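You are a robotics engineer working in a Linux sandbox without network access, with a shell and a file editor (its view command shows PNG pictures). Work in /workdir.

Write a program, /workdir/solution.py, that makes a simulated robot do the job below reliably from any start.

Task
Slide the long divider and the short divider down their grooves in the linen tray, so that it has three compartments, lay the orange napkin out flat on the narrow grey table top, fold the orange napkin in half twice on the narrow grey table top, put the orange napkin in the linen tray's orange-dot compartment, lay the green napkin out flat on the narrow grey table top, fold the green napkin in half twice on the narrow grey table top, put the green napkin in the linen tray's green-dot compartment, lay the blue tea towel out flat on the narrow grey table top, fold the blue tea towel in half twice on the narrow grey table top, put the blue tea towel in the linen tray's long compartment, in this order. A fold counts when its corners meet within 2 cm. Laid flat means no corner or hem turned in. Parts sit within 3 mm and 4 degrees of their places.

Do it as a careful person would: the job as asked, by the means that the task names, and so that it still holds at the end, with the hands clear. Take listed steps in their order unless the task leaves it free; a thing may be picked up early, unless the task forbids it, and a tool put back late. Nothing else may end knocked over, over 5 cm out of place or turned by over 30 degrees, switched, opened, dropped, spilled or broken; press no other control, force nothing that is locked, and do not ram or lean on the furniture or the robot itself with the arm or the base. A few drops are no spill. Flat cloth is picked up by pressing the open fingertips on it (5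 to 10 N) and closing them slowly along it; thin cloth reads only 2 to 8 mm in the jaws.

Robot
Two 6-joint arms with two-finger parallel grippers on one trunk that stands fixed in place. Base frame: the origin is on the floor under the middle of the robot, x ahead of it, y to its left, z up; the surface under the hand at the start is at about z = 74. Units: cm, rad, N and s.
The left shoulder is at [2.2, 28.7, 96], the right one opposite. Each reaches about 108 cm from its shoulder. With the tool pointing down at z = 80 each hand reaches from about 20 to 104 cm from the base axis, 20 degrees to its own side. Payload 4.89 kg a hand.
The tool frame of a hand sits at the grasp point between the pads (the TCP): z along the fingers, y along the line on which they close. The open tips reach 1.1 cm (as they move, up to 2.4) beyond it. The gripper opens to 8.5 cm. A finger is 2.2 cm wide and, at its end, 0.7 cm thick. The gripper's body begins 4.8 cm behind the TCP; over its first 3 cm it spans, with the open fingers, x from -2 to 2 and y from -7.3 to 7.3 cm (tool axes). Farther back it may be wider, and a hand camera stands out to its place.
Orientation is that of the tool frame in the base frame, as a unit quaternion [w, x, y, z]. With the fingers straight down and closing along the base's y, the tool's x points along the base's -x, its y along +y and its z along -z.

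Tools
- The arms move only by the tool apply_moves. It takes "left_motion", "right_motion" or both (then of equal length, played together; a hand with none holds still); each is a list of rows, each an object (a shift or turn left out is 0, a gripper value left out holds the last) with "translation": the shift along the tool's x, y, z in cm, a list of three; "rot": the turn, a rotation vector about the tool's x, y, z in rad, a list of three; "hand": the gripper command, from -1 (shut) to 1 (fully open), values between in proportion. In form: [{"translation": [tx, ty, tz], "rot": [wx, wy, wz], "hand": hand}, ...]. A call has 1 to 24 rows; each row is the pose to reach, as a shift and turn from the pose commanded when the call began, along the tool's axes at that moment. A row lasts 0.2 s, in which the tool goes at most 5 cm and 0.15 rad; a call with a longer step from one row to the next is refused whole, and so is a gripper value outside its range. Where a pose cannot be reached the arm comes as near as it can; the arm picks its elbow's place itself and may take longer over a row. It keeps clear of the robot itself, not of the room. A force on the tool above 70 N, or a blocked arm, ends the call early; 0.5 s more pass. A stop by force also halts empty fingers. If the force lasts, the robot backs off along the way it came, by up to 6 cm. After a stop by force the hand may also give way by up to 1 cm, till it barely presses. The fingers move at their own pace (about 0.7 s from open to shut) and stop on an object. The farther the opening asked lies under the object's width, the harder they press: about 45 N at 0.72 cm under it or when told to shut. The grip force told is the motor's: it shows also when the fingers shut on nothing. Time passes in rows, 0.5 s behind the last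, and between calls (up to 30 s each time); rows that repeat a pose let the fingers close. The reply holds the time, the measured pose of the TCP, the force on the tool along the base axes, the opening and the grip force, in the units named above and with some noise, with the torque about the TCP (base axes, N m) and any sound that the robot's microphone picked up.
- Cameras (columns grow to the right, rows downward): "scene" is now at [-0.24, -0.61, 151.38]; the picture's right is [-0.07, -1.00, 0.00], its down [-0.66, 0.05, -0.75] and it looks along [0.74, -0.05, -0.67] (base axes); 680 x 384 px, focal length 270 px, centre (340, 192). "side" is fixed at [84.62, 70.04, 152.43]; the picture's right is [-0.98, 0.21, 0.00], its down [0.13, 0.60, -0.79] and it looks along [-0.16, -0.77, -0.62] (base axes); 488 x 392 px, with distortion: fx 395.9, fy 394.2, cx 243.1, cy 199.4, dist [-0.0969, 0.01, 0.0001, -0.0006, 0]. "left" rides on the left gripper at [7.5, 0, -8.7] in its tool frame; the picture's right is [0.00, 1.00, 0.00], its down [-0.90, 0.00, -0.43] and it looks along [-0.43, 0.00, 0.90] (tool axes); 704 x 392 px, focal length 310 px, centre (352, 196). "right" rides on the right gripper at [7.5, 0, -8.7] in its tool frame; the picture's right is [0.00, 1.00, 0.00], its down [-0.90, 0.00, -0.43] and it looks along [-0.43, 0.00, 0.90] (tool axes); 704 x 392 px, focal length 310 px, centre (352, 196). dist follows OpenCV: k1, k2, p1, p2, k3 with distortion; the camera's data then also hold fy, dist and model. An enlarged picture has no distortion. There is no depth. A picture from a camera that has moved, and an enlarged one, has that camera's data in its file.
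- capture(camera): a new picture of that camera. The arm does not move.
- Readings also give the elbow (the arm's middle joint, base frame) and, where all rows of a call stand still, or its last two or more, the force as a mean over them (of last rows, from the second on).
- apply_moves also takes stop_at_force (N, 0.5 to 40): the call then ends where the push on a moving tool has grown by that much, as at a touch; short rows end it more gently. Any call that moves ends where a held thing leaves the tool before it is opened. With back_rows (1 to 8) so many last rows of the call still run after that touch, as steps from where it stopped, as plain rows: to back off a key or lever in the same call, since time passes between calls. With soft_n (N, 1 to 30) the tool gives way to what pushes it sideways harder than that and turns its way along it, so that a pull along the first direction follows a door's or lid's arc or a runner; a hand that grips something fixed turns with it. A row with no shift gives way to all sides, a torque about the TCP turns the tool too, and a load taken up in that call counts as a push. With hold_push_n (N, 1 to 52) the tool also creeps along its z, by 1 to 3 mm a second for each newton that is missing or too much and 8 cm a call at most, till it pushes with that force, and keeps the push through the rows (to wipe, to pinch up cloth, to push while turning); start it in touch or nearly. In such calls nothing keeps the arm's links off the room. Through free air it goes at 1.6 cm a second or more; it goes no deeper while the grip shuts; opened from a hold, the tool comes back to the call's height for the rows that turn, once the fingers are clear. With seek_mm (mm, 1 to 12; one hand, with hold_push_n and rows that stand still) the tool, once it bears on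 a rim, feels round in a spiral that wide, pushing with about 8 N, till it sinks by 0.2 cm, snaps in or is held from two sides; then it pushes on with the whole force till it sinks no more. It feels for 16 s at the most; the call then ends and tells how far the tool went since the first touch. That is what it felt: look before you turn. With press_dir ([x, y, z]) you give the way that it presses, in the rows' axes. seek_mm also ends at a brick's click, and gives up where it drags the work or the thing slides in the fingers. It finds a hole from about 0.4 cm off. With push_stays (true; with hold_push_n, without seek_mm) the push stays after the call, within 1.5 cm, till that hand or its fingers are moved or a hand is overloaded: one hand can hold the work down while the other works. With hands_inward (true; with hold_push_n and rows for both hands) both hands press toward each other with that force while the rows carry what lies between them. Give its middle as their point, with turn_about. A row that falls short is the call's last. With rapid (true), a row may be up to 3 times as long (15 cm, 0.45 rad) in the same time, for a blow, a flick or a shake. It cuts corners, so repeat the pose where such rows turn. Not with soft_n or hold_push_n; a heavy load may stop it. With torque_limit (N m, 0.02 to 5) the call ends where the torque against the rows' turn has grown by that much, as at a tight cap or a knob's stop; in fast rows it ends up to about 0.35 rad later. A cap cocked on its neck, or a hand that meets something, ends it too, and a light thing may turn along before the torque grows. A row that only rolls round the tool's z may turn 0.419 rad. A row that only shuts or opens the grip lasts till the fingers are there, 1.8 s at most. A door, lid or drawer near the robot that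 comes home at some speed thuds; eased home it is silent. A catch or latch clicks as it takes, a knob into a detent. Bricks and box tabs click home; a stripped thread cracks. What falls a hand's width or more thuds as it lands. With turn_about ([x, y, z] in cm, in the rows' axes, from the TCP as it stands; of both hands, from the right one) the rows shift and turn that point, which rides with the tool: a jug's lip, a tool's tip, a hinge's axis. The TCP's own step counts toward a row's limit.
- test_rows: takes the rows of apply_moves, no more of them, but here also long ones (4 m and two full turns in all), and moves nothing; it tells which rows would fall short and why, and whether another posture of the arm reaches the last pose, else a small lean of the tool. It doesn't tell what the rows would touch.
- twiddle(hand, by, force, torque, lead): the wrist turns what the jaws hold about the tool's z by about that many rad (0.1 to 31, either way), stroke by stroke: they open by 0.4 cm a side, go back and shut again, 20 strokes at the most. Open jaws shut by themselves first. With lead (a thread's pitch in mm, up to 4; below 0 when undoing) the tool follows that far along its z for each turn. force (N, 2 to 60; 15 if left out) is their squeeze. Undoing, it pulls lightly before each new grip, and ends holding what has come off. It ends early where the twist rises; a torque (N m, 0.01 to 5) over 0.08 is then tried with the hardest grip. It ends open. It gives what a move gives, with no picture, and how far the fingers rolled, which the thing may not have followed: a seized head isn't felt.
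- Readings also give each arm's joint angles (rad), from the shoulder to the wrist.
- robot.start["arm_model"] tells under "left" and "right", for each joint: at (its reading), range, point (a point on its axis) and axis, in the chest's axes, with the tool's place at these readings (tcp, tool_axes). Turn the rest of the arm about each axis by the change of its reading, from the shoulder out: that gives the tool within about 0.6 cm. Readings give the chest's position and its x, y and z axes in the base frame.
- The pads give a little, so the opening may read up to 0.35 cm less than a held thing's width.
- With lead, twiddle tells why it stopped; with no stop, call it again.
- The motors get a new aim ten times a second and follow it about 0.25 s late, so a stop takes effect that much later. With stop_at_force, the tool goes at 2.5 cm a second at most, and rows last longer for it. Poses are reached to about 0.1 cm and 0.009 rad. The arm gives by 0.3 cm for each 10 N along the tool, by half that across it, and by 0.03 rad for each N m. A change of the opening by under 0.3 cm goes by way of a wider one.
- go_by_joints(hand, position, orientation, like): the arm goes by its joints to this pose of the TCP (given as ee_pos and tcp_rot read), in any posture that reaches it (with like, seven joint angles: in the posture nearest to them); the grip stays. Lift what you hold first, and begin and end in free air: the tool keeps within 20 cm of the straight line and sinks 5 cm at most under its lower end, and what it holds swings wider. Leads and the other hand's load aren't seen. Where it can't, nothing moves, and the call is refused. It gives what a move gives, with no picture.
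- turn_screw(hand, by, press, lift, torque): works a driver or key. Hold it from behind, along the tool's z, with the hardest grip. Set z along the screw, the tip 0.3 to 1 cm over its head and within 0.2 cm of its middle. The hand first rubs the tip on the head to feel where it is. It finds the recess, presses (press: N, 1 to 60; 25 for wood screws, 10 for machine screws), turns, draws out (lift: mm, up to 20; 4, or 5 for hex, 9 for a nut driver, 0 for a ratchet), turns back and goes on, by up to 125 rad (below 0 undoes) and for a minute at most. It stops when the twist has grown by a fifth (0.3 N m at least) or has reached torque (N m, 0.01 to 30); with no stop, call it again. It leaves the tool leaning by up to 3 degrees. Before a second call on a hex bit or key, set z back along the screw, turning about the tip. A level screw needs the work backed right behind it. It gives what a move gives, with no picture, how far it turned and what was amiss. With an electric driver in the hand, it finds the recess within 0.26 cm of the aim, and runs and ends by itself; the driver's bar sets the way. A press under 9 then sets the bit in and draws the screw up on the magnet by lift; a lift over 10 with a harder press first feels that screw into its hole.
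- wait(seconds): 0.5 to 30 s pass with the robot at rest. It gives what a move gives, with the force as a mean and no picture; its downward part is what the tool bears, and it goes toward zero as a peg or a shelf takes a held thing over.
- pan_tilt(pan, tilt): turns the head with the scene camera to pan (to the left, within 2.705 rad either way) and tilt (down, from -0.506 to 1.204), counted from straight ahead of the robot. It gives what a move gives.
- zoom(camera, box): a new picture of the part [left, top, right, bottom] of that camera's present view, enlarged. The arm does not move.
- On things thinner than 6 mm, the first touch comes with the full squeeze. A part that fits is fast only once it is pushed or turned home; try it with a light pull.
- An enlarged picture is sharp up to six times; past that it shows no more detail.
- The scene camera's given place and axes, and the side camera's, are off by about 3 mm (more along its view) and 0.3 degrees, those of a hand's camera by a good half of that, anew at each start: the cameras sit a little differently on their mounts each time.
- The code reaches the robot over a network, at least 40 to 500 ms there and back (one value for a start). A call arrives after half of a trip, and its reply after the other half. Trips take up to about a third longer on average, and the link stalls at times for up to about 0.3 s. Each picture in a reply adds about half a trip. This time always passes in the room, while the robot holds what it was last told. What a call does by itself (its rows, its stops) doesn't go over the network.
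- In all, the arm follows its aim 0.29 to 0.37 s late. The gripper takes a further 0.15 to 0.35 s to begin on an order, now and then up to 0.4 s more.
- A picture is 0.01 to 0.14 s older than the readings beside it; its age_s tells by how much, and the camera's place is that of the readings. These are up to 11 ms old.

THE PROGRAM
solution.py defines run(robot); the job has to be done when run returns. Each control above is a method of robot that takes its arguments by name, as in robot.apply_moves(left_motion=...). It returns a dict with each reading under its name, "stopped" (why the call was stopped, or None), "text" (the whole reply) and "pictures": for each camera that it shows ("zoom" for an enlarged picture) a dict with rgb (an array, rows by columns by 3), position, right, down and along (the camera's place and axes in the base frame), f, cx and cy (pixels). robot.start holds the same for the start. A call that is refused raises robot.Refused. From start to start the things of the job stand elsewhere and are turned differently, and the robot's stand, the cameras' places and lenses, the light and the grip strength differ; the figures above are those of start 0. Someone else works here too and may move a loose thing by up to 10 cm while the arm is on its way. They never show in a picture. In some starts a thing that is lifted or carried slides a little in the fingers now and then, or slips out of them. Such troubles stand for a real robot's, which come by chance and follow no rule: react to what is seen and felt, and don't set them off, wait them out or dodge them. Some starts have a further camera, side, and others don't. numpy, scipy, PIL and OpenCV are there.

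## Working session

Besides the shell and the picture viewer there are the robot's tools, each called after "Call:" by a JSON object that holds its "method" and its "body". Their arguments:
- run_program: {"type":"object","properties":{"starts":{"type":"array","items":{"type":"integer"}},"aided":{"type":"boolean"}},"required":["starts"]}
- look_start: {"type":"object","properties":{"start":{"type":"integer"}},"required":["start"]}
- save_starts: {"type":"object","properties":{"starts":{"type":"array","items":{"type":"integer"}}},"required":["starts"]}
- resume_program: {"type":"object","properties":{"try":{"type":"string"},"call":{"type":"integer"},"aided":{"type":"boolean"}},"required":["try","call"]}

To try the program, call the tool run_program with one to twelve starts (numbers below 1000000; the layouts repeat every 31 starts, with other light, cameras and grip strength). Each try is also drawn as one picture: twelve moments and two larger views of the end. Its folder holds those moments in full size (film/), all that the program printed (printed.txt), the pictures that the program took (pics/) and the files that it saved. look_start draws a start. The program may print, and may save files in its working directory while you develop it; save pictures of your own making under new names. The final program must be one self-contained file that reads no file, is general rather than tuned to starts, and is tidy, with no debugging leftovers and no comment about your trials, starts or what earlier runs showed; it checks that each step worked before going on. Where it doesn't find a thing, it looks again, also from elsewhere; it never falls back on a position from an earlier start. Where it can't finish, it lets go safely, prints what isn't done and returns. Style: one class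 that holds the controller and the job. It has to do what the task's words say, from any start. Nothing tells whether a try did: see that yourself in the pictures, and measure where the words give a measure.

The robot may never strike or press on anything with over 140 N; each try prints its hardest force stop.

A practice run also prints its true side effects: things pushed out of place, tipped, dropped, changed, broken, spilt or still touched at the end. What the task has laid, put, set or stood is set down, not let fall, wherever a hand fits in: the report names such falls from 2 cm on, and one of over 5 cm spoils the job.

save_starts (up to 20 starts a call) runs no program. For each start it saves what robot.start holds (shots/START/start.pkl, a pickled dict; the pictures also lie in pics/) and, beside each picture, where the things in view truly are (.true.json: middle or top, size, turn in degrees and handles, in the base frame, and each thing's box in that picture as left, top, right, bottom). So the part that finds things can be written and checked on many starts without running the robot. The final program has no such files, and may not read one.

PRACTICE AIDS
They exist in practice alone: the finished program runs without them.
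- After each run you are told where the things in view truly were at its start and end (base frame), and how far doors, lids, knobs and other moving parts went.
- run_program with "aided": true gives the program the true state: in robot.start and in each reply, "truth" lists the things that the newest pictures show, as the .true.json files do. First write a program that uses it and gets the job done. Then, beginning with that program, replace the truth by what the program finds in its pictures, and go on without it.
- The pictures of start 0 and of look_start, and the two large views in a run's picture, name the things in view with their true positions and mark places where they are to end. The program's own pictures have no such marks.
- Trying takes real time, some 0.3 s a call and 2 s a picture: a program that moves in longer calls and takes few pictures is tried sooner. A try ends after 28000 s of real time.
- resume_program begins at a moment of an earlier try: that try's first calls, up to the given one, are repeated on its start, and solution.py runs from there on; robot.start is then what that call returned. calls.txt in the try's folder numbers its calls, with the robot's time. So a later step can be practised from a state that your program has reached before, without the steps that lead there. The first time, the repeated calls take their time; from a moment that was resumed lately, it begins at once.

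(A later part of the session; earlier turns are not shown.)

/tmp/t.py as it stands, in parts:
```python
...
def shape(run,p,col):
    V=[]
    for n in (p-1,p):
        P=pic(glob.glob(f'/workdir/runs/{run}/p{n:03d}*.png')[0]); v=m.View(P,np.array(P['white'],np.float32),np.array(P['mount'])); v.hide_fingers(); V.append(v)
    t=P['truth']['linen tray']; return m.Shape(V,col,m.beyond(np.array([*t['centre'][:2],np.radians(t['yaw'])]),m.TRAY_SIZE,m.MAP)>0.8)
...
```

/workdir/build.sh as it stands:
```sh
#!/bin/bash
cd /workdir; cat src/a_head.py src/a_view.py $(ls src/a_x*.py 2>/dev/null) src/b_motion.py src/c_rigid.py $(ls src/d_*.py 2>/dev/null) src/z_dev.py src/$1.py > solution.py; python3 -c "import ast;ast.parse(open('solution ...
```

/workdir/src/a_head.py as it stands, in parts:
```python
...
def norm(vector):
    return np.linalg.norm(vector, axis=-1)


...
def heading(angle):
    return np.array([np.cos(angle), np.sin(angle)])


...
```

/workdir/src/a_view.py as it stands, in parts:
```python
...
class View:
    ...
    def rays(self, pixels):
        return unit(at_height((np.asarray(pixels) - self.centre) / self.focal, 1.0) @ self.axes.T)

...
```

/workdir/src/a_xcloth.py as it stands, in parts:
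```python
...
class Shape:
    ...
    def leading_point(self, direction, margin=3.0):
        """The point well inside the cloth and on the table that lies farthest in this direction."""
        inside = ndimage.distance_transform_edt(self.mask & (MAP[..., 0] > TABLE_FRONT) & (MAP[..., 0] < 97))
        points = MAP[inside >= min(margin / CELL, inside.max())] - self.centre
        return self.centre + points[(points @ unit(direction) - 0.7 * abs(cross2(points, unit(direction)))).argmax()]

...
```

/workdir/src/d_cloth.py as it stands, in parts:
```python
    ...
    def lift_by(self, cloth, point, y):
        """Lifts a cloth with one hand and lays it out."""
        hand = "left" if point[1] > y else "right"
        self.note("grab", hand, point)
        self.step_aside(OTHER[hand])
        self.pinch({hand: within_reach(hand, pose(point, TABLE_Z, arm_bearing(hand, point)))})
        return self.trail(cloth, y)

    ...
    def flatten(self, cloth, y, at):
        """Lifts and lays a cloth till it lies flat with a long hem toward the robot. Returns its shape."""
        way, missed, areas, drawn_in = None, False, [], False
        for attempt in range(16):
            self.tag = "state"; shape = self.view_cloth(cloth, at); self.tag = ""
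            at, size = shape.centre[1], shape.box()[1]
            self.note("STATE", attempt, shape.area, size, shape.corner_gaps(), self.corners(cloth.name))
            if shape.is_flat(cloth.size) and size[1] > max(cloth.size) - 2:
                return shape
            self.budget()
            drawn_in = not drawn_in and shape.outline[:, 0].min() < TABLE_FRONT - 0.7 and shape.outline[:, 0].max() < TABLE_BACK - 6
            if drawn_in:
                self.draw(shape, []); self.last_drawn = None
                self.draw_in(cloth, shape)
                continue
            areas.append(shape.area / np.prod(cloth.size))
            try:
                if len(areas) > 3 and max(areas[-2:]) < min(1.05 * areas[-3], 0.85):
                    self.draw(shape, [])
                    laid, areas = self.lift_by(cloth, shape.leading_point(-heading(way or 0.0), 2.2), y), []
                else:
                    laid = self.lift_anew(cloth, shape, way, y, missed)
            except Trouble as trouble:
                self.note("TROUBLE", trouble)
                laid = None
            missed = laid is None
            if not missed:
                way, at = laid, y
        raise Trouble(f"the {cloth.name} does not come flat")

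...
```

View /tmp/m.png

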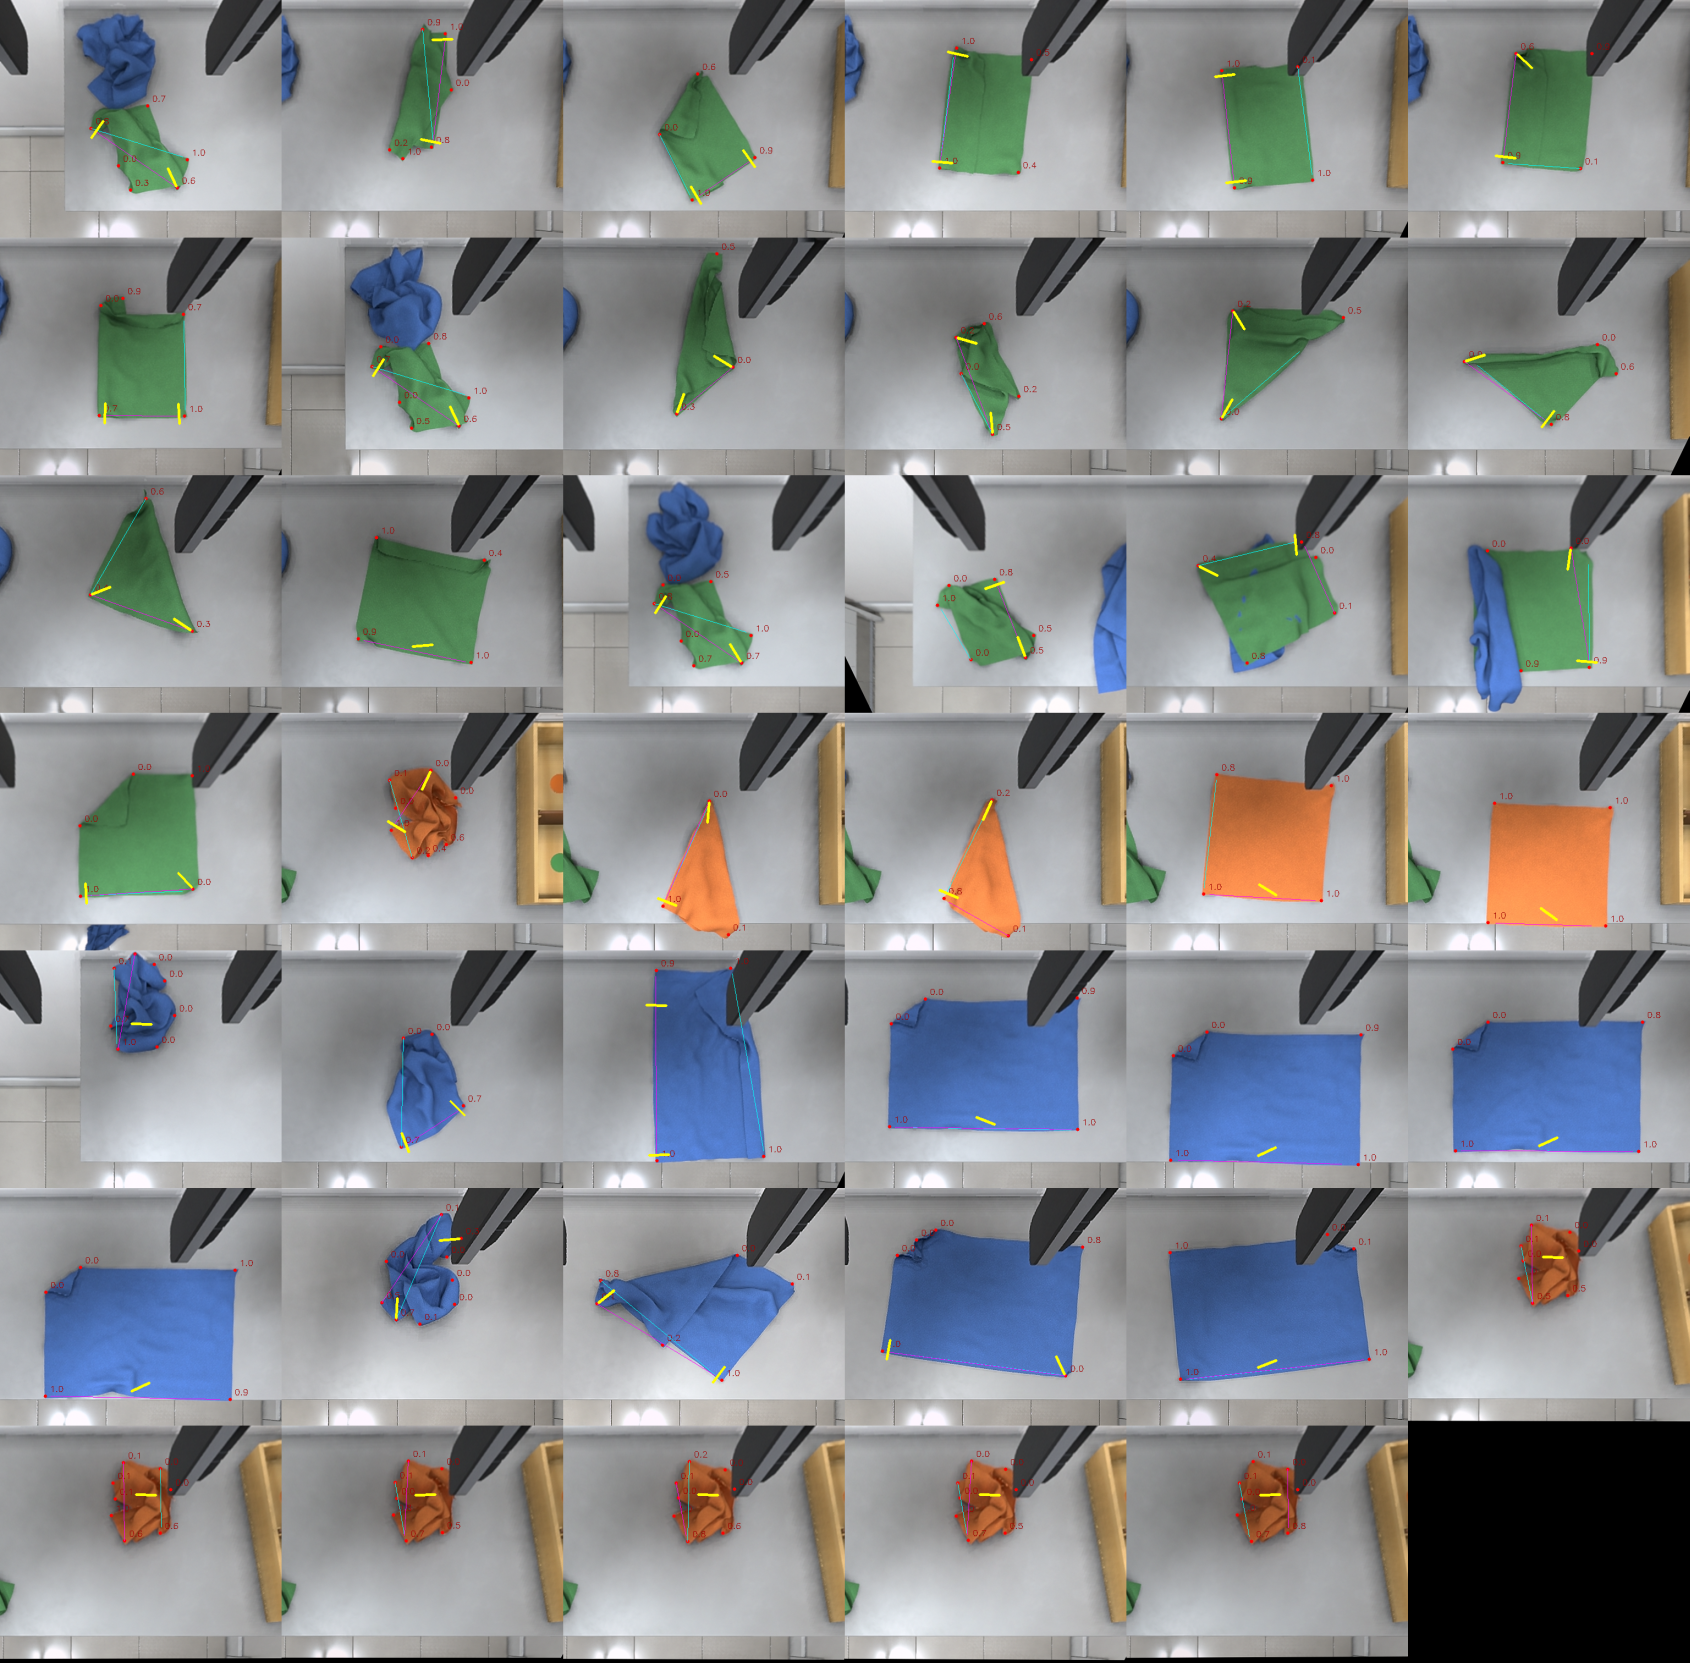

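```bash
cd /workdir; python3 - <<'EOF'
p='src/d_cloth.py'; s=open(p).read()
a="""                    laid, areas = self.lift_by(cloth, shape.leading_point(-heading(way or 0.0), 2.2), y), []
"""
b="""                    rays = shape.outline - shape.centre
                    tip = rays[(norm(rays) - 0.5 * rays @ heading(way or 0.0)).argmax()]
                    laid, areas = self.lift_by(cloth, shape.leading_point(tip, 2.0), y), []
"""
assert a in s; open(p,'w').write(s.replace(a,b))
EOF
./build.sh e17
```

```text
(no output)
```

Call:
{"method": "run_program", "body": {"starts": [0,1,2,5,4,8,9,13,16,24,10,11], "aided": true}}

```text
start 0: the program ran to its end; ended at 356 s after 190 calls; force stops 0; side effects: none; picture: runs/027_start0/film.png
truly, at the start (base frame, cm): linen tray middle [81.7, -57.0, 76.5], turned -89.0 degrees; long divider middle [66.7, -13.8, 76.9], turned 1.0 degrees; short divider middle [70.4, -13.7, 76.9], turned 1.0 degrees; orange napkin middle [85.6, -17.9, 76.0]; narrow grey table top top [83.3, -27.0, 74.0], turned -90.0 degrees; linen tray's orange-dot compartment top [90.5, -47.4, 74.6], turned -89.0 degrees; green napkin middle [74.5, 22.8, 75.8]; linen tray's green-dot compartment top [72.6, -47.7, 74.6], turned -89.0 degrees; blue tea towel middle [88.2, 5.3, 76.0]; linen tray's long compartment top [81.9, -66.1, 74.6], turned -89.0 degrees; divider stand middle [68.7, -13.7, 74.8], turned 1.0 degrees
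truly, at the end (base frame, cm): linen tray middle [81.7, -57.0, 76.5], turned -89.0 degrees; long divider middle [81.7, -56.3, 77.0], turned -89.0 degrees; short divider middle [81.5, -47.6, 77.0], turned -179.0 degrees; orange napkin middle [77.3, -13.4, 74.1]; narrow grey table top top [83.3, -27.0, 74.0], turned -90.0 degrees; linen tray's orange-dot compartment top [90.5, -47.4, 74.6], turned -89.0 degrees; green napkin middle [74.5, 22.8, 75.8]; linen tray's green-dot compartment top [72.6, -47.7, 74.6], turned -89.0 degrees; blue tea towel middle [95.9, 27.0, 76.1]; linen tray's long compartment top [81.9, -66.1, 74.6], turned -89.0 degrees

start 1: the program ran to its end; ended at 395 s after 213 calls; force stops 0; side effects: none; picture: runs/027_start1/film.png
truly, at the start (base frame, cm): linen tray middle [83.5, -62.6, 76.5], turned 96.0 degrees; long divider middle [67.0, -8.7, 76.9], turned -1.0 degrees; short divider middle [70.7, -8.8, 76.9], turned -1.0 degrees; orange napkin middle [81.4, -20.6, 75.9]; narrow grey table top top [83.3, -27.0, 74.0], turned -90.0 degrees; linen tray's orange-dot compartment top [75.5, -72.9, 74.6], turned 96.0 degrees; green napkin middle [74.5, 22.8, 75.8]; linen tray's green-dot compartment top [93.3, -71.1, 74.6], turned 96.0 degrees; blue tea towel middle [88.2, 5.3, 76.0]; linen tray's long compartment top [82.6, -53.6, 74.6], turned 96.0 degrees; divider stand middle [69.0, -8.8, 74.8], turned -1.0 degrees; door middle [5.0, -97.2, 99.9], turned to 0.0 degrees (shut 0.0, open 100.0)
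truly, at the end (base frame, cm): linen tray middle [83.5, -62.6, 76.5], turned 96.0 degrees; long divider middle [83.4, -63.2, 77.0], turned 96.0 degrees; short divider middle [84.3, -71.9, 77.0], turned -174.0 degrees; orange napkin middle [75.0, -72.1, 77.3]; narrow grey table top top [83.3, -27.0, 74.0], turned -90.0 degrees; linen tray's orange-dot compartment top [75.5, -72.9, 74.6], turned 96.0 degrees; green napkin middle [93.4, -70.7, 77.1]; linen tray's green-dot compartment top [93.3, -71.1, 74.6], turned 96.0 degrees; blue tea towel middle [69.7, -2.4, 73.6]; linen tray's long compartment top [82.6, -53.6, 74.6], turned 96.0 degrees
truly, parts that move: door turns from 0 (shut) to 100 (open) degrees: 0 at the start, 0 to 0 on the way, 0 at the end

start 2: the program ran to its end; ended at 377 s after 193 calls; force stops 0; side effects: none; picture: runs/027_start2/film.png
truly, at the start (base frame, cm): linen tray middle [82.7, -57.8, 76.5], turned -90.0 degrees; long divider middle [64.6, -12.7, 76.9], turned 1.0 degrees; short divider middle [68.3, -12.6, 76.9], turned 1.0 degrees; orange napkin middle [83.9, -18.2, 75.7]; narrow grey table top top [83.3, -27.0, 74.0], turned -90.0 degrees; linen tray's orange-dot compartment top [91.6, -48.3, 74.6], turned -90.0 degrees; green napkin middle [74.5, 22.8, 75.8]; linen tray's green-dot compartment top [73.7, -48.4, 74.6], turned -90.0 degrees; blue tea towel middle [88.2, 5.3, 76.0]; linen tray's long compartment top [82.7, -66.8, 74.6], turned -90.0 degrees; divider stand middle [66.6, -12.7, 74.8], turned 1.0 degrees
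truly, at the end (base frame, cm): linen tray middle [82.7, -57.8, 76.5], turned -90.0 degrees; long divider middle [82.8, -57.1, 77.0], turned -90.0 degrees; short divider middle [82.7, -48.2, 77.0], turned -180.0 degrees; orange napkin middle [69.1, -13.7, 73.5]; narrow grey table top top [83.3, -27.0, 74.0], turned -90.0 degrees; linen tray's orange-dot compartment top [91.6, -48.3, 74.6], turned -90.0 degrees; green napkin middle [74.5, 22.8, 75.8]; linen tray's green-dot compartment top [73.7, -48.4, 74.6], turned -90.0 degrees; blue tea towel middle [95.4, 28.3, 76.1]; linen tray's long compartment top [82.8, -66.8, 74.6], turned -90.0 degrees

start 5: the program ran to its end; ended at 436 s after 234 calls; force stops 0; side effects: none; picture: runs/027_start5/film.png
truly, at the start (base frame, cm): linen tray middle [82.3, -64.7, 76.5], turned -95.0 degrees; long divider middle [67.4, -23.4, 76.9], turned 0.0 degrees; short divider middle [71.1, -23.4, 76.9], turned 0.0 degrees; orange napkin middle [81.1, -32.7, 76.0]; narrow grey table top top [83.3, -32.0, 74.0], turned -90.0 degrees; linen tray's orange-dot compartment top [92.0, -56.1, 74.6], turned -95.0 degrees; green napkin middle [74.5, 17.8, 75.8]; linen tray's green-dot compartment top [74.2, -54.5, 74.6], turned -95.0 degrees; blue tea towel middle [88.2, 0.3, 76.0]; linen tray's long compartment top [81.5, -73.7, 74.6], turned -95.0 degrees; divider stand middle [69.4, -23.4, 74.8], turned 0.0 degrees
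truly, at the end (base frame, cm): linen tray middle [82.3, -64.7, 76.5], turned -95.0 degrees; long divider middle [82.4, -64.0, 77.0], turned -95.0 degrees; short divider middle [83.2, -55.4, 77.0], turned 175.0 degrees; orange napkin middle [91.2, -57.1, 77.0]; narrow grey table top top [83.3, -32.0, 74.0], turned -90.0 degrees; linen tray's orange-dot compartment top [92.0, -56.1, 74.6], turned -95.0 degrees; green napkin middle [74.6, -55.0, 77.2]; linen tray's green-dot compartment top [74.2, -54.5, 74.6], turned -95.0 degrees; blue tea towel middle [81.3, -0.6, 74.5]; linen tray's long compartment top [81.5, -73.7, 74.6], turned -95.0 degrees

start 4: the program ran to its end; ended at 109 s after 68 calls; force stops 0; side effects: none; picture: runs/027_start4/film.png
truly, at the start (base frame, cm): linen tray middle [81.3, -57.6, 76.5], turned -89.0 degrees; long divider middle [66.3, -10.3, 76.9], turned -13.0 degrees; short divider middle [69.9, -11.1, 76.9], turned -13.0 degrees; orange napkin middle [87.8, -17.8, 76.0]; narrow grey table top top [83.3, -27.0, 74.0], turned -90.0 degrees; linen tray's orange-dot compartment top [90.1, -48.0, 74.6], turned -89.0 degrees; green napkin middle [74.5, 22.8, 75.8]; linen tray's green-dot compartment top [72.2, -48.2, 74.6], turned -89.0 degrees; blue tea towel middle [88.2, 5.3, 76.0]; linen tray's long compartment top [81.4, -66.6, 74.6], turned -89.0 degrees; divider stand middle [68.3, -10.7, 74.8], turned -13.0 degrees
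truly, at the end (base frame, cm): linen tray middle [81.3, -57.6, 76.5], turned -89.0 degrees; long divider middle [81.3, -56.9, 77.0], turned -89.0 degrees; short divider middle [76.0, -47.2, 74.9], turned -96.0 degrees; orange napkin middle [87.8, -17.8, 76.0]; narrow grey table top top [83.3, -27.0, 74.0], turned -90.0 degrees; linen tray's orange-dot compartment top [90.1, -48.0, 74.6], turned -89.0 degrees; green napkin middle [74.5, 22.8, 75.8]; linen tray's green-dot compartment top [72.2, -48.2, 74.6], turned -89.0 degrees; blue tea towel middle [88.2, 5.3, 76.0]; linen tray's long compartment top [81.4, -66.6, 74.6], turned -89.0 degrees

start 8: the program ran to its end; ended at 376 s after 177 calls; force stops 0; side effects: none; picture: runs/027_start8/film.png
truly, at the start (base frame, cm): linen tray middle [81.3, -58.1, 76.5], turned -91.0 degrees; long divider middle [67.2, -8.1, 76.9], turned 15.0 degrees; short divider middle [70.8, -7.2, 76.9], turned 15.0 degrees; orange napkin middle [87.3, -16.0, 76.0]; narrow grey table top top [83.3, -27.0, 74.0], turned -90.0 degrees; linen tray's orange-dot compartment top [90.4, -48.8, 74.6], turned -91.0 degrees; green napkin middle [74.5, 22.8, 75.8]; linen tray's green-dot compartment top [72.5, -48.6, 74.6], turned -91.0 degrees; blue tea towel middle [88.2, 5.3, 76.0]; linen tray's long compartment top [81.2, -67.2, 74.6], turned -91.0 degrees; divider stand middle [69.1, -7.6, 74.8], turned 15.0 degrees
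truly, at the end (base frame, cm): linen tray middle [81.3, -58.1, 76.5], turned -91.0 degrees; long divider middle [81.3, -57.4, 77.0], turned -91.0 degrees; short divider middle [81.5, -48.6, 77.0], turned 179.0 degrees; orange napkin middle [89.0, -50.2, 76.6]; narrow grey table top top [83.3, -27.0, 74.0], turned -90.0 degrees; linen tray's orange-dot compartment top [90.4, -48.8, 74.6], turned -91.0 degrees; green napkin middle [73.1, -48.2, 77.2]; linen tray's green-dot compartment top [72.5, -48.6, 74.6], turned -91.0 degrees; blue tea towel middle [83.0, -4.3, 74.3]; linen tray's long compartment top [81.2, -67.2, 74.6], turned -91.0 degrees

start 9: the program ran to its end; ended at 364 s after 228 calls; force stops 0; side effects: none; picture: runs/027_start9/film.png
truly, at the start (base frame, cm): linen tray middle [82.6, -56.0, 76.5], turned -90.0 degrees; long divider middle [61.2, -33.3, 76.4], turned -3.0 degrees; short divider middle [68.4, -16.0, 76.9], turned 0.0 degrees; orange napkin middle [83.7, -21.7, 76.1]; narrow grey table top top [83.3, -27.0, 74.0], turned -90.0 degrees; linen tray's orange-dot compartment top [91.5, -46.5, 74.6], turned -90.0 degrees; green napkin middle [74.5, 22.8, 75.8]; linen tray's green-dot compartment top [73.6, -46.5, 74.6], turned -90.0 degrees; blue tea towel middle [88.2, 5.3, 76.0]; linen tray's long compartment top [82.6, -65.0, 74.6], turned -90.0 degrees; door middle [5.0, -97.2, 99.9], turned to 0.0 degrees (shut 0.0, open 100.0); divider stand middle [66.7, -16.0, 74.8], turned 0.0 degrees
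truly, at the end (base frame, cm): linen tray middle [82.6, -56.0, 76.5], turned -90.0 degrees; long divider middle [82.6, -55.4, 77.0], turned -90.0 degrees; short divider middle [82.6, -46.7, 77.0], turned -180.0 degrees; orange napkin middle [69.8, -13.2, 73.7]; narrow grey table top top [83.3, -27.0, 74.0], turned -90.0 degrees; linen tray's orange-dot compartment top [91.6, -46.5, 74.6], turned -90.0 degrees; green napkin middle [74.5, 22.8, 75.8]; linen tray's green-dot compartment top [73.7, -46.5, 74.6], turned -90.0 degrees; blue tea towel middle [95.6, 27.6, 76.2]; linen tray's long compartment top [82.6, -65.0, 74.6], turned -90.0 degrees
truly, parts that move: door turns from 0 (shut) to 100 (open) degrees: 0 at the start, 0 to 0 on the way, 0 at the end

start 13: the program ran to its end; ended at 360 s after 189 calls; force stops 0; side effects: none; picture: runs/027_start13/film.png
truly, at the start (base frame, cm): linen tray middle [82.3, -59.2, 76.5], turned -91.0 degrees; long divider middle [68.9, -8.9, 76.9], turned -12.0 degrees; short divider middle [72.5, -9.6, 76.9], turned -12.0 degrees; orange napkin middle [90.7, -20.1, 75.9]; narrow grey table top top [83.3, -27.0, 74.0], turned -90.0 degrees; linen tray's orange-dot compartment top [91.4, -49.9, 74.6], turned -91.0 degrees; green napkin middle [74.5, 22.8, 75.8]; linen tray's green-dot compartment top [73.5, -49.6, 74.6], turned -91.0 degrees; blue tea towel middle [88.2, 5.3, 76.0]; linen tray's long compartment top [82.1, -68.3, 74.6], turned -91.0 degrees; divider stand middle [70.8, -9.3, 74.8], turned -12.0 degrees
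truly, at the end (base frame, cm): linen tray middle [82.3, -59.2, 76.5], turned -91.0 degrees; long divider middle [82.3, -58.4, 77.0], turned -91.0 degrees; short divider middle [82.5, -49.7, 77.0], turned 179.0 degrees; orange napkin middle [91.0, -50.8, 76.9]; narrow grey table top top [83.3, -27.0, 74.0], turned -90.0 degrees; linen tray's orange-dot compartment top [91.4, -49.9, 74.6], turned -91.0 degrees; green napkin middle [74.1, -48.8, 77.4]; linen tray's green-dot compartment top [73.5, -49.5, 74.6], turned -91.0 degrees; blue tea towel middle [69.6, -1.0, 73.5]; linen tray's long compartment top [82.1, -68.2, 74.6], turned -91.0 degrees

start 16: the program ran to its end; ended at 439 s after 218 calls; force stops 0; side effects: none; picture: runs/027_start16/film.png
truly, at the start (base frame, cm): linen tray middle [82.5, -59.1, 76.5], turned -94.0 degrees; long divider middle [66.5, -14.3, 76.9], turned -2.0 degrees; short divider middle [70.2, -14.4, 76.9], turned -2.0 degrees; orange napkin middle [83.2, -17.8, 75.9]; narrow grey table top top [83.3, -27.0, 74.0], turned -90.0 degrees; linen tray's orange-dot compartment top [92.0, -50.2, 74.6], turned -94.0 degrees; green napkin middle [74.5, 22.8, 75.8]; linen tray's green-dot compartment top [74.1, -49.1, 74.6], turned -94.0 degrees; blue tea towel middle [88.2, 5.3, 76.0]; linen tray's long compartment top [81.9, -68.1, 74.6], turned -94.0 degrees; divider stand middle [68.5, -14.3, 74.8], turned -2.0 degrees
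truly, at the end (base frame, cm): linen tray middle [82.5, -59.1, 76.5], turned -94.0 degrees; long divider middle [82.6, -58.4, 77.0], turned -94.0 degrees; short divider middle [83.2, -49.7, 77.0], turned 177.0 degrees; orange napkin middle [90.6, -50.6, 76.6]; narrow grey table top top [83.3, -27.0, 74.0], turned -90.0 degrees; linen tray's orange-dot compartment top [92.0, -50.2, 74.6], turned -94.0 degrees; green napkin middle [68.7, -10.2, 73.5]; linen tray's green-dot compartment top [74.1, -49.1, 74.6], turned -94.0 degrees; blue tea towel middle [95.9, 27.5, 75.9]; linen tray's long compartment top [81.9, -68.1, 74.6], turned -94.0 degrees

start 24: the program ran to its end; ended at 398 s after 233 calls; force stops 0; side effects: none; picture: runs/027_start24/film.png
truly, at the start (base frame, cm): linen tray middle [80.9, -72.8, 76.5], turned -90.0 degrees; long divider middle [64.1, -32.9, 76.9], turned 0.0 degrees; short divider middle [67.8, -33.0, 76.9], turned 0.0 degrees; orange napkin middle [86.5, -28.1, 76.0]; narrow grey table top top [83.3, -37.0, 74.0], turned -90.0 degrees; linen tray's orange-dot compartment top [89.7, -63.3, 74.6], turned -90.0 degrees; green napkin middle [74.5, 12.8, 75.8]; linen tray's green-dot compartment top [71.8, -63.5, 74.6], turned -90.0 degrees; blue tea towel middle [88.2, -4.7, 76.0]; linen tray's long compartment top [80.9, -81.9, 74.6], turned -90.0 degrees; door middle [5.0, -107.2, 99.9], turned to 0.0 degrees (shut 0.0, open 100.0)
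truly, at the end (base frame, cm): linen tray middle [80.9, -72.8, 76.5], turned -90.0 degrees; long divider middle [80.8, -72.1, 77.0], turned -89.0 degrees; short divider middle [80.8, -63.3, 77.0], turned 0.0 degrees; orange napkin middle [88.7, -63.6, 76.8]; narrow grey table top top [83.3, -37.0, 74.0], turned -90.0 degrees; linen tray's orange-dot compartment top [89.7, -63.3, 74.6], turned -90.0 degrees; green napkin middle [82.2, -19.1, 75.6]; linen tray's green-dot compartment top [71.8, -63.5, 74.6], turned -90.0 degrees; blue tea towel middle [94.2, 17.6, 76.3]; linen tray's long compartment top [80.9, -81.9, 74.6], turned -90.0 degrees
truly, parts that move: door turns from 0 (shut) to 100 (open) degrees: 0 at the start, 0 to 0 on the way, 0 at the end

start 10: the program ran to its end; ended at 372 s after 189 calls; force stops 0; side effects: none; picture: runs/027_start10/film.png
truly, at the start (base frame, cm): linen tray middle [83.2, -55.7, 76.5], turned 92.0 degrees; long divider middle [65.7, -9.3, 76.9], turned -3.0 degrees; short divider middle [69.4, -9.5, 76.9], turned -3.0 degrees; orange napkin middle [87.9, -16.7, 75.9]; narrow grey table top top [83.3, -27.0, 74.0], turned -90.0 degrees; linen tray's orange-dot compartment top [74.6, -65.5, 74.6], turned 92.0 degrees; green napkin middle [74.5, 22.8, 75.8]; linen tray's green-dot compartment top [92.5, -64.8, 74.6], turned 92.0 degrees; blue tea towel middle [88.2, 5.3, 76.0]; linen tray's long compartment top [82.8, -46.7, 74.6], turned 92.0 degrees; divider stand middle [67.7, -9.4, 74.8], turned -3.0 degrees
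truly, at the end (base frame, cm): linen tray middle [83.2, -55.7, 76.5], turned 92.0 degrees; long divider middle [83.1, -56.4, 77.0], turned 92.0 degrees; short divider middle [83.5, -65.0, 77.0], turned -178.0 degrees; orange napkin middle [73.4, -64.8, 76.8]; narrow grey table top top [83.3, -27.0, 74.0], turned -90.0 degrees; linen tray's orange-dot compartment top [74.6, -65.5, 74.6], turned 92.0 degrees; green napkin middle [92.7, -65.3, 77.3]; linen tray's green-dot compartment top [92.5, -64.8, 74.6], turned 92.0 degrees; blue tea towel middle [82.0, 0.6, 74.2]; linen tray's long compartment top [82.8, -46.7, 74.6], turned 92.0 degrees

start 11: the program ran to its end; ended at 444 s after 243 calls; force stops 0; side effects: none; picture: runs/027_start11/film.png
truly, at the start (base frame, cm): linen tray middle [83.8, -66.3, 76.5], turned -6.0 degrees; long divider middle [65.1, -16.9, 76.9], turned -2.0 degrees; short divider middle [68.8, -17.1, 76.9], turned -2.0 degrees; orange napkin middle [90.2, -26.9, 76.0]; narrow grey table top top [83.3, -32.0, 74.0], turned -90.0 degrees; linen tray's orange-dot compartment top [75.3, -56.4, 74.6], turned -6.0 degrees; green napkin middle [74.5, 17.8, 75.8]; linen tray's green-dot compartment top [73.4, -74.2, 74.6], turned -6.0 degrees; blue tea towel middle [88.2, 0.3, 76.0]; linen tray's long compartment top [92.8, -67.3, 74.6], turned -6.0 degrees; divider stand middle [67.1, -17.0, 74.8], turned -2.0 degrees
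truly, at the end (base frame, cm): linen tray middle [83.8, -66.3, 76.5], turned -6.0 degrees; long divider middle [83.0, -66.2, 77.0], turned -6.0 degrees; short divider middle [74.3, -65.3, 77.0], turned -96.0 degrees; orange napkin middle [75.3, -20.1, 74.2]; narrow grey table top top [83.3, -32.0, 74.0], turned -90.0 degrees; linen tray's orange-dot compartment top [75.3, -56.4, 74.6], turned -6.0 degrees; green napkin middle [74.5, 17.8, 75.7]; linen tray's green-dot compartment top [73.4, -74.2, 74.6], turned -6.0 degrees; blue tea towel middle [94.9, 22.8, 76.0]; linen tray's long compartment top [92.8, -67.3, 74.6], turned -6.0 degrees
```

```bash
cd /workdir; cat > dev/brief.sh <<'EOF'
#!/bin/bash
# brief.sh run starts...
r=$1; shift
for k in "$@"; do echo "== $k $(head -1 runs/${r}_start$k/log.txt | cut -d' ' -f13-)"; sed -n '/area/,$p' runs/${r}_start$k/log.txt | grep -v "^    \|^  File\| pinch \| slid \| lay \|stretched" | sed 's/^ *//; s/  */ /g; s/, /,/g' | sed -E 's/^([0-9]+)\.[0-9] [0-9]+ c[0-9]+ /\1 /; s/(STATE.*\]) \[\[.*/\1/; s/ sides.*//; s/\(the readings.*//; s/; the commanded.*//' | cut -c1-200; done
EOF
chmod +x dev/brief.sh; dev/brief.sh 027 0 2 9 11 4 16 24
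```

```text
== 0 orange napkin
151 p16 area -37.62 11.54 -13.04
155 p19 STATE 0 195.38 [18.94,15.28] [2.5,5.67,3.85,3.12]
155 p19 hold 1.2 1.24 [[91.42,-8.9],[77.03,-19.92]] [False,False]
188 p24 STATE 1 218.0 [13.29,23.08] [0.54,3.16,6.39,0.87]
188 p24 hold 2.74 2.74 [[64.78,-8.19],[75.31,-20.95]] [True,False]
218 p29 STATE 2 171.88 [11.76,23.68] [1.63,6.26,1.14,4.01]
218 p29 hold 1.89 1.89 [[71.88,-2.82],[70.77,-27.68]] [False,False]
231 p29 STOP stopped in row 1 (left hand): the held thing left the tool
236 p31 STATE 3 187.56 [12.05,22.35] [2.9,5.92,1.35,3.6]
236 p31 grab left [70.5,-7.5]
255 p32 trail left 18.0
264 p34 STATE 4 259.69 [14.63,27.65] [3.79,8.92,5.32,2.31]
264 p34 hold 2.94 2.94 [[82.91,-23.62],[82.43,-3.0]] [True,False]
299 p39 STATE 5 303.44 [16.84,35.39] [2.31,10.97,12.24,1.61]
299 p39 hold 2.75 2.75 [[63.47,-9.08],[75.67,-24.49]] [True,True]
327 p44 STATE 6 621.88 [27.16,25.29] [0.59,0.62,2.36,1.45]
327 p44 hold 4.51 4.51 [[89.79,-1.6],[65.86,-3.7]] [True,True]
355 p49 STATE 7 717.75 [27.83,27.32] [2.04,1.0,1.48,0.4]
355 p49 Traceback (most recent call last):
<run_path>.OutOfTime

== 2 orange napkin
177 p16 area -38.66 11.75 -13.45
183 p19 STATE 0 226.56 [20.44,15.05] [1.73,3.4,3.74,4.26]
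183 p19 hold 1.24 1.24 [[95.21,-18.4],[82.37,-10.73]] [False,True]
222 p24 STATE 1 508.38 [26.83,27.54] [1.4,1.28,1.24,11.67]
222 p24 hold 2.75 2.75 [[86.87,-2.29],[64.51,-12.76]] [True,False]
257 p29 STATE 2 626.19 [26.61,27.32] [1.09,0.92,1.22,3.8]
257 p29 clean 6.56 [[65.05,-5.83],[70.25,-31.84]]
268 p31 forward [[84.12,-0.43],[57.91,-0.56],[58.17,-26.45],[79.66,-26.43]]
280 p31 edge left [59.59,-1.97,74.41,-1.64,1.08,-0.15] F [1.24,0.79,5.75] gap 0.17 gf 21.3
280 p31 edge right [59.48,-25.04,73.97,1.64,1.08,0.15] F [0.09,0.02,0.49] gap 1.11 gf 20.4
300 p36 STATE 3 720.88 [27.68,27.05] [0.74,0.98,1.32,0.35]
300 p36 clean 6.42 [[64.15,-0.18],[64.63,-26.3]]
310 p38 forward [[84.27,-0.5],[58.78,-0.55],[59.06,-26.41],[84.4,-27.18]]
319 p40 forward [[82.95,-0.42],[59.04,-0.44],[59.69,-26.97],[83.13,-27.34]]
328 p42 forward [[81.58,-0.8],[59.18,-0.25],[59.27,-26.59],[81.1,-27.61]]
328 p42 TROUBLE the orange napkin does not come to the table's edge
331 p44 STATE 4 588.38 [22.78,27.14] [0.52,0.61,1.41,0.31]
331 p44 draw in right 8.0
346 p46 STATE 5 734.19 [27.83,27.25] [0.88,0.79,1.25,0.37]
356 p50 forward [[84.67,-0.08],[58.27,-0.56],[58.54,-26.32],[85.06,-27.21]]
366 p52 forward [[84.01,-0.11],[59.4,-0.57],[59.84,-26.92],[84.25,-27.28]]
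375 p54 forward [[82.3,-0.27],[59.69,-0.13],[59.84,-27.03],[82.04,-27.38]]
375 p54 Traceback (most recent call last):
<run_path>.Trouble: the orange napkin does not come to the table's edge

== 9 orange napkin
194 p16 area -36.97 11.77 -12.6
199 p19 STATE 0 184.56 [19.7,14.31] [1.08,2.81,6.2,4.49]
199 p19 grab right [86.75,-22.75]
218 p20 trail right 27.6
229 p22 STATE 1 258.81 [26.97,14.31] [4.7,8.86,2.08,2.69]
229 p22 hold 3.02 3.02 [[88.48,-19.69],[67.37,-12.52]] [False,True]
258 p27 STATE 2 655.81 [26.62,27.57] [0.66,1.38,0.55,5.97]
258 p27 clean 6.48 [[66.39,-7.24],[72.68,-32.35]]
269 p29 forward [[83.95,1.31],[57.97,-0.0],[57.64,-25.36],[83.82,-24.27]]
279 p29 edge left [59.52,-1.1,74.37,-1.64,1.09,-0.15] F [2.34,0.69,9.01] gap 0.14 gf 26.6
279 p29 edge right [59.65,-23.87,74.38,1.64,1.09,0.15] F [1.67,0.33,7.73] gap 0.18 gf 29.5
297 p34 STATE 3 713.0 [28.22,26.74] [1.21,0.9,1.36,0.63]
297 p34 clean 6.17 [[64.45,1.34],[64.27,-24.76]]
306 p36 forward [[84.34,-0.07],[57.91,0.11],[58.78,-25.6],[83.96,-26.27]]
315 p38 forward [[83.72,-0.19],[58.44,0.0],[58.88,-25.61],[83.03,-26.63]]
323 p40 forward [[82.99,-0.46],[59.14,0.61],[59.14,-25.49],[82.06,-26.72]]
323 p40 TROUBLE the orange napkin does not come to the table's edge
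325 p42 STATE 4 623.88 [24.72,26.81] [0.58,0.76,1.89,0.61]
325 p42 draw in right 8.37
338 p44 STATE 5 726.94 [27.72,27.16] [0.69,0.88,0.92,0.8]
347 p48 forward [[84.56,0.71],[57.94,0.22],[59.03,-25.85],[84.63,-25.77]]
355 p50 forward [[84.13,0.04],[57.98,0.01],[58.88,-25.61],[83.04,-26.63]]
363 p52 forward [[83.76,-0.48],[59.52,0.55],[59.16,-25.51],[82.06,-26.96]]
363 p52 Traceback (most recent call last):
<run_path>.Trouble: the orange napkin does not come to the table's edge

== 11 orange napkin
155 p16 area -45.95 6.76 -19.6
160 p19 STATE 0 233.5 [19.38,16.96] [3.55,2.65,4.91,3.75]
160 p19 grab right [91.75,-29.0]
181 p20 trail right 18.0
193 p22 STATE 1 249.06 [21.6,14.74] [2.71,2.22,0.67,3.45]
193 p22 hold 1.86 1.86 [[64.88,-27.25],[79.02,-36.19]] [False,False]
227 p27 STATE 2 452.5 [24.59,27.07] [11.86,1.41,1.16,7.57]
227 p27 hold 3.65 3.65 [[82.01,-1.94],[64.8,-18.75]] [True,True]
236 p27 STOP stopped in row 1 (right hand): the held thing left the tool
241 p29 STATE 3 466.38 [25.07,26.8] [12.54,1.49,0.64,5.07]
241 p29 hold 4.64 4.64 [[81.35,-2.11],[64.22,-18.07]] [True,True]
268 p34 STATE 4 633.44 [24.0,27.5] [0.41,1.65,0.96,0.74]
268 p34 hold 3.89 3.89 [[65.58,-8.59],[65.18,-33.36]] [True,False]
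284 p36 STATE 5 628.31 [23.87,27.56] [0.6,1.89,1.75,0.43]
284 p36 hold 4.1 4.1 [[64.53,-8.82],[65.13,-32.73]] [True,False]
316 p41 STATE 6 591.62 [24.11,27.51] [0.97,0.6,1.48,3.11]
316 p41 grab left [65.75,-10.25]
337 p42 trail left 28.4
347 p44 STATE 7 225.44 [11.07,32.1] [3.47,3.75,4.39,3.63]
347 p44 hold 2.86 2.86 [[73.87,-18.65],[72.76,-32.17]] [True,True]
375 p49 STATE 8 343.69 [31.37,16.29] [9.24,3.26,4.8,0.95]
375 p49 hold 4.44 4.44 [[65.0,-17.66],[86.62,-27.91]] [True,True]
402 p54 STATE 9 688.12 [27.91,27.16] [1.64,0.68,2.72,0.73]
402 p54 clean 6.27 [[63.68,-4.68],[64.81,-31.18]]
411 p56 forward [[83.6,-7.07],[58.58,-6.64],[59.25,-32.82],[84.19,-33.34]]
419 p58 forward [[82.49,-7.21],[59.16,-6.3],[59.26,-33.04],[82.64,-33.69]]
427 p60 forward [[80.87,-7.16],[59.05,-6.42],[59.13,-32.86],[81.27,-33.42]]
427 p60 TROUBLE the orange napkin does not come to the table's edge
429 p62 STATE 10 605.25 [23.0,27.68] [1.65,0.61,1.19,0.97]
429 p62 draw in right 8.0
443 p64 STATE 11 742.62 [28.18,27.34] [1.75,0.62,1.22,1.04]
443 p64 Traceback (most recent call last):
<run_path>.OutOfTime

== 4 green napkin
== 16 green napkin
201 p16 area -38.98 18.74 -10.12
207 p19 STATE 0 239.69 [24.93,14.89] [1.85,4.24,3.21,5.21]
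207 p19 hold 1.78 1.78 [[78.07,32.6],[65.28,14.14]] [True,False]
244 p24 STATE 1 470.19 [26.9,25.46] [0.6,0.93,2.09,13.94]
244 p24 hold 4.04 4.04 [[83.63,1.04],[63.23,-10.3]] [True,True]
275 p29 STATE 2 643.81 [24.6,27.49] [0.41,1.45,0.5,0.64]
275 p29 hold 4.6 4.6 [[69.22,2.03],[69.01,-23.11]] [False,True]
311 p34 STATE 3 726.94 [27.71,27.65] [2.02,1.1,0.71,0.7]
311 p34 clean 6.12 [[67.45,8.38],[62.32,-17.94]]
322 p36 forward [[84.02,2.63],[59.2,3.23],[59.3,-23.37],[84.28,-23.47]]
331 p38 forward [[82.4,2.43],[58.96,2.99],[59.28,-23.56],[82.62,-23.58]]
341 p40 forward [[80.94,2.4],[59.28,3.55],[59.16,-23.37],[81.12,-23.56]]
341 p40 TROUBLE the green napkin does not come to the table's edge
344 p42 STATE 4 588.94 [22.5,27.74] [1.69,0.75,0.91,0.68]
344 p42 draw in right 8.0
358 p44 STATE 5 732.75 [27.67,27.39] [1.34,0.75,0.85,0.73]
358 p44 clean 5.65 [[61.86,3.32],[61.33,-22.95]]
368 p46 forward [[84.33,2.7],[59.07,3.1],[59.14,-23.34],[84.68,-23.41]]
378 p48 forward [[82.76,2.68],[58.82,3.1],[59.19,-23.5],[83.07,-23.37]]
387 p50 forward [[81.59,2.44],[59.31,3.34],[59.29,-23.57],[81.79,-23.63]]
387 p50 TROUBLE the green napkin does not come to the table's edge
390 p52 STATE 6 605.56 [23.25,27.25] [1.49,0.76,0.73,0.64]
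390 p52 draw in right 8.0
405 p54 STATE 7 731.0 [27.94,27.09] [1.49,0.69,0.68,0.72]
405 p54 clean 6.36 [[62.08,3.19],[61.57,-22.74]]
415 p56 forward [[84.23,2.79],[59.09,3.18],[59.41,-23.48],[84.82,-23.37]]
425 p58 forward [[82.84,2.62],[58.81,3.09],[59.07,-23.4],[83.32,-23.45]]
434 p60 forward [[81.56,2.47],[59.17,3.2],[59.15,-23.37],[81.63,-23.78]]
434 p60 TROUBLE the green napkin does not come to the table's edge
437 p62 STATE 8 607.94 [23.23,27.38] [1.55,0.6,0.71,0.62]
437 p62 Traceback (most recent call last):
<run_path>.OutOfTime

== 24 green napkin
173 p16 area -53.69 8.99 -22.35
180 p19 STATE 0 241.75 [24.98,14.88] [2.0,4.36,3.1,5.18]
180 p19 hold 1.72 1.72 [[77.95,22.72],[65.18,4.11]] [True,False]
211 p24 STATE 1 472.06 [27.18,26.91] [1.28,1.17,4.17,15.01]
211 p24 hold 3.02 3.81 [[64.77,-25.48],[81.09,-43.94]] [False,True]
227 p26 STATE 2 467.88 [26.73,27.38] [0.59,2.37,4.47,14.68]
227 p26 hold 2.13 2.15 [[64.51,-25.83],[80.98,-43.43]] [False,True]
258 p31 STATE 3 602.31 [24.25,27.79] [3.35,0.58,1.4,0.58]
258 p31 clean 5.89 [[66.96,-3.86],[63.82,-29.99]]
267 p33 forward [[78.03,-9.01],[57.91,-9.39],[59.15,-35.72],[81.36,-36.17]]
274 p35 forward [[77.53,-9.5],[58.12,-9.46],[58.98,-35.51],[79.73,-37.04]]
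282 p37 forward [[77.08,-9.87],[58.8,-9.37],[59.56,-35.83],[78.76,-37.27]]
282 p37 TROUBLE the green napkin does not come to the table's edge
284 p39 STATE 4 507.75 [19.87,29.32] [2.28,1.01,2.51,0.54]
284 p39 draw in right 8.49
297 p41 STATE 5 607.62 [24.4,27.74] [3.42,0.68,1.33,0.79]
297 p41 clean 6.36 [[64.8,-8.83],[63.32,-34.94]]
306 p43 forward [[78.06,-8.88],[57.95,-9.53],[59.11,-35.69],[81.28,-36.25]]
313 p45 forward [[77.46,-9.29],[58.29,-9.68],[59.26,-35.69],[79.88,-36.83]]
321 p47 forward [[76.82,-9.55],[58.86,-8.93],[59.52,-35.55],[78.38,-37.03]]
321 p47 TROUBLE the green napkin does not come to the table's edge
323 p49 STATE 6 505.0 [19.36,29.28] [1.85,0.99,2.44,0.49]
323 p49 draw in right 8.68
337 p51 STATE 7 610.12 [24.12,27.7] [2.78,0.59,1.22,0.57]
337 p51 grab left [66.0,-10.75]
357 p52 trail left 33.6
366 p54 STATE 8 191.94 [13.07,29.3] [8.53,0.29,2.54,6.84]
366 p54 hold 3.24 3.24 [[86.07,-2.88],[71.96,-26.75]] [False,True]
381 p56 STATE 9 204.75 [13.21,30.8] [8.47,0.32,3.44,7.61]
381 p56 hold 1.24 1.24 [[84.39,-24.97],[86.26,-2.32]] [False,False]
392 p56 STOP stopped in row 3 (left hand): the held thing left the tool
398 p58 STATE 10 157.69 [10.01,27.45] [6.0,0.39,1.56,6.07]
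398 p58 Traceback (most recent call last):
<run_path>.OutOfTime
```

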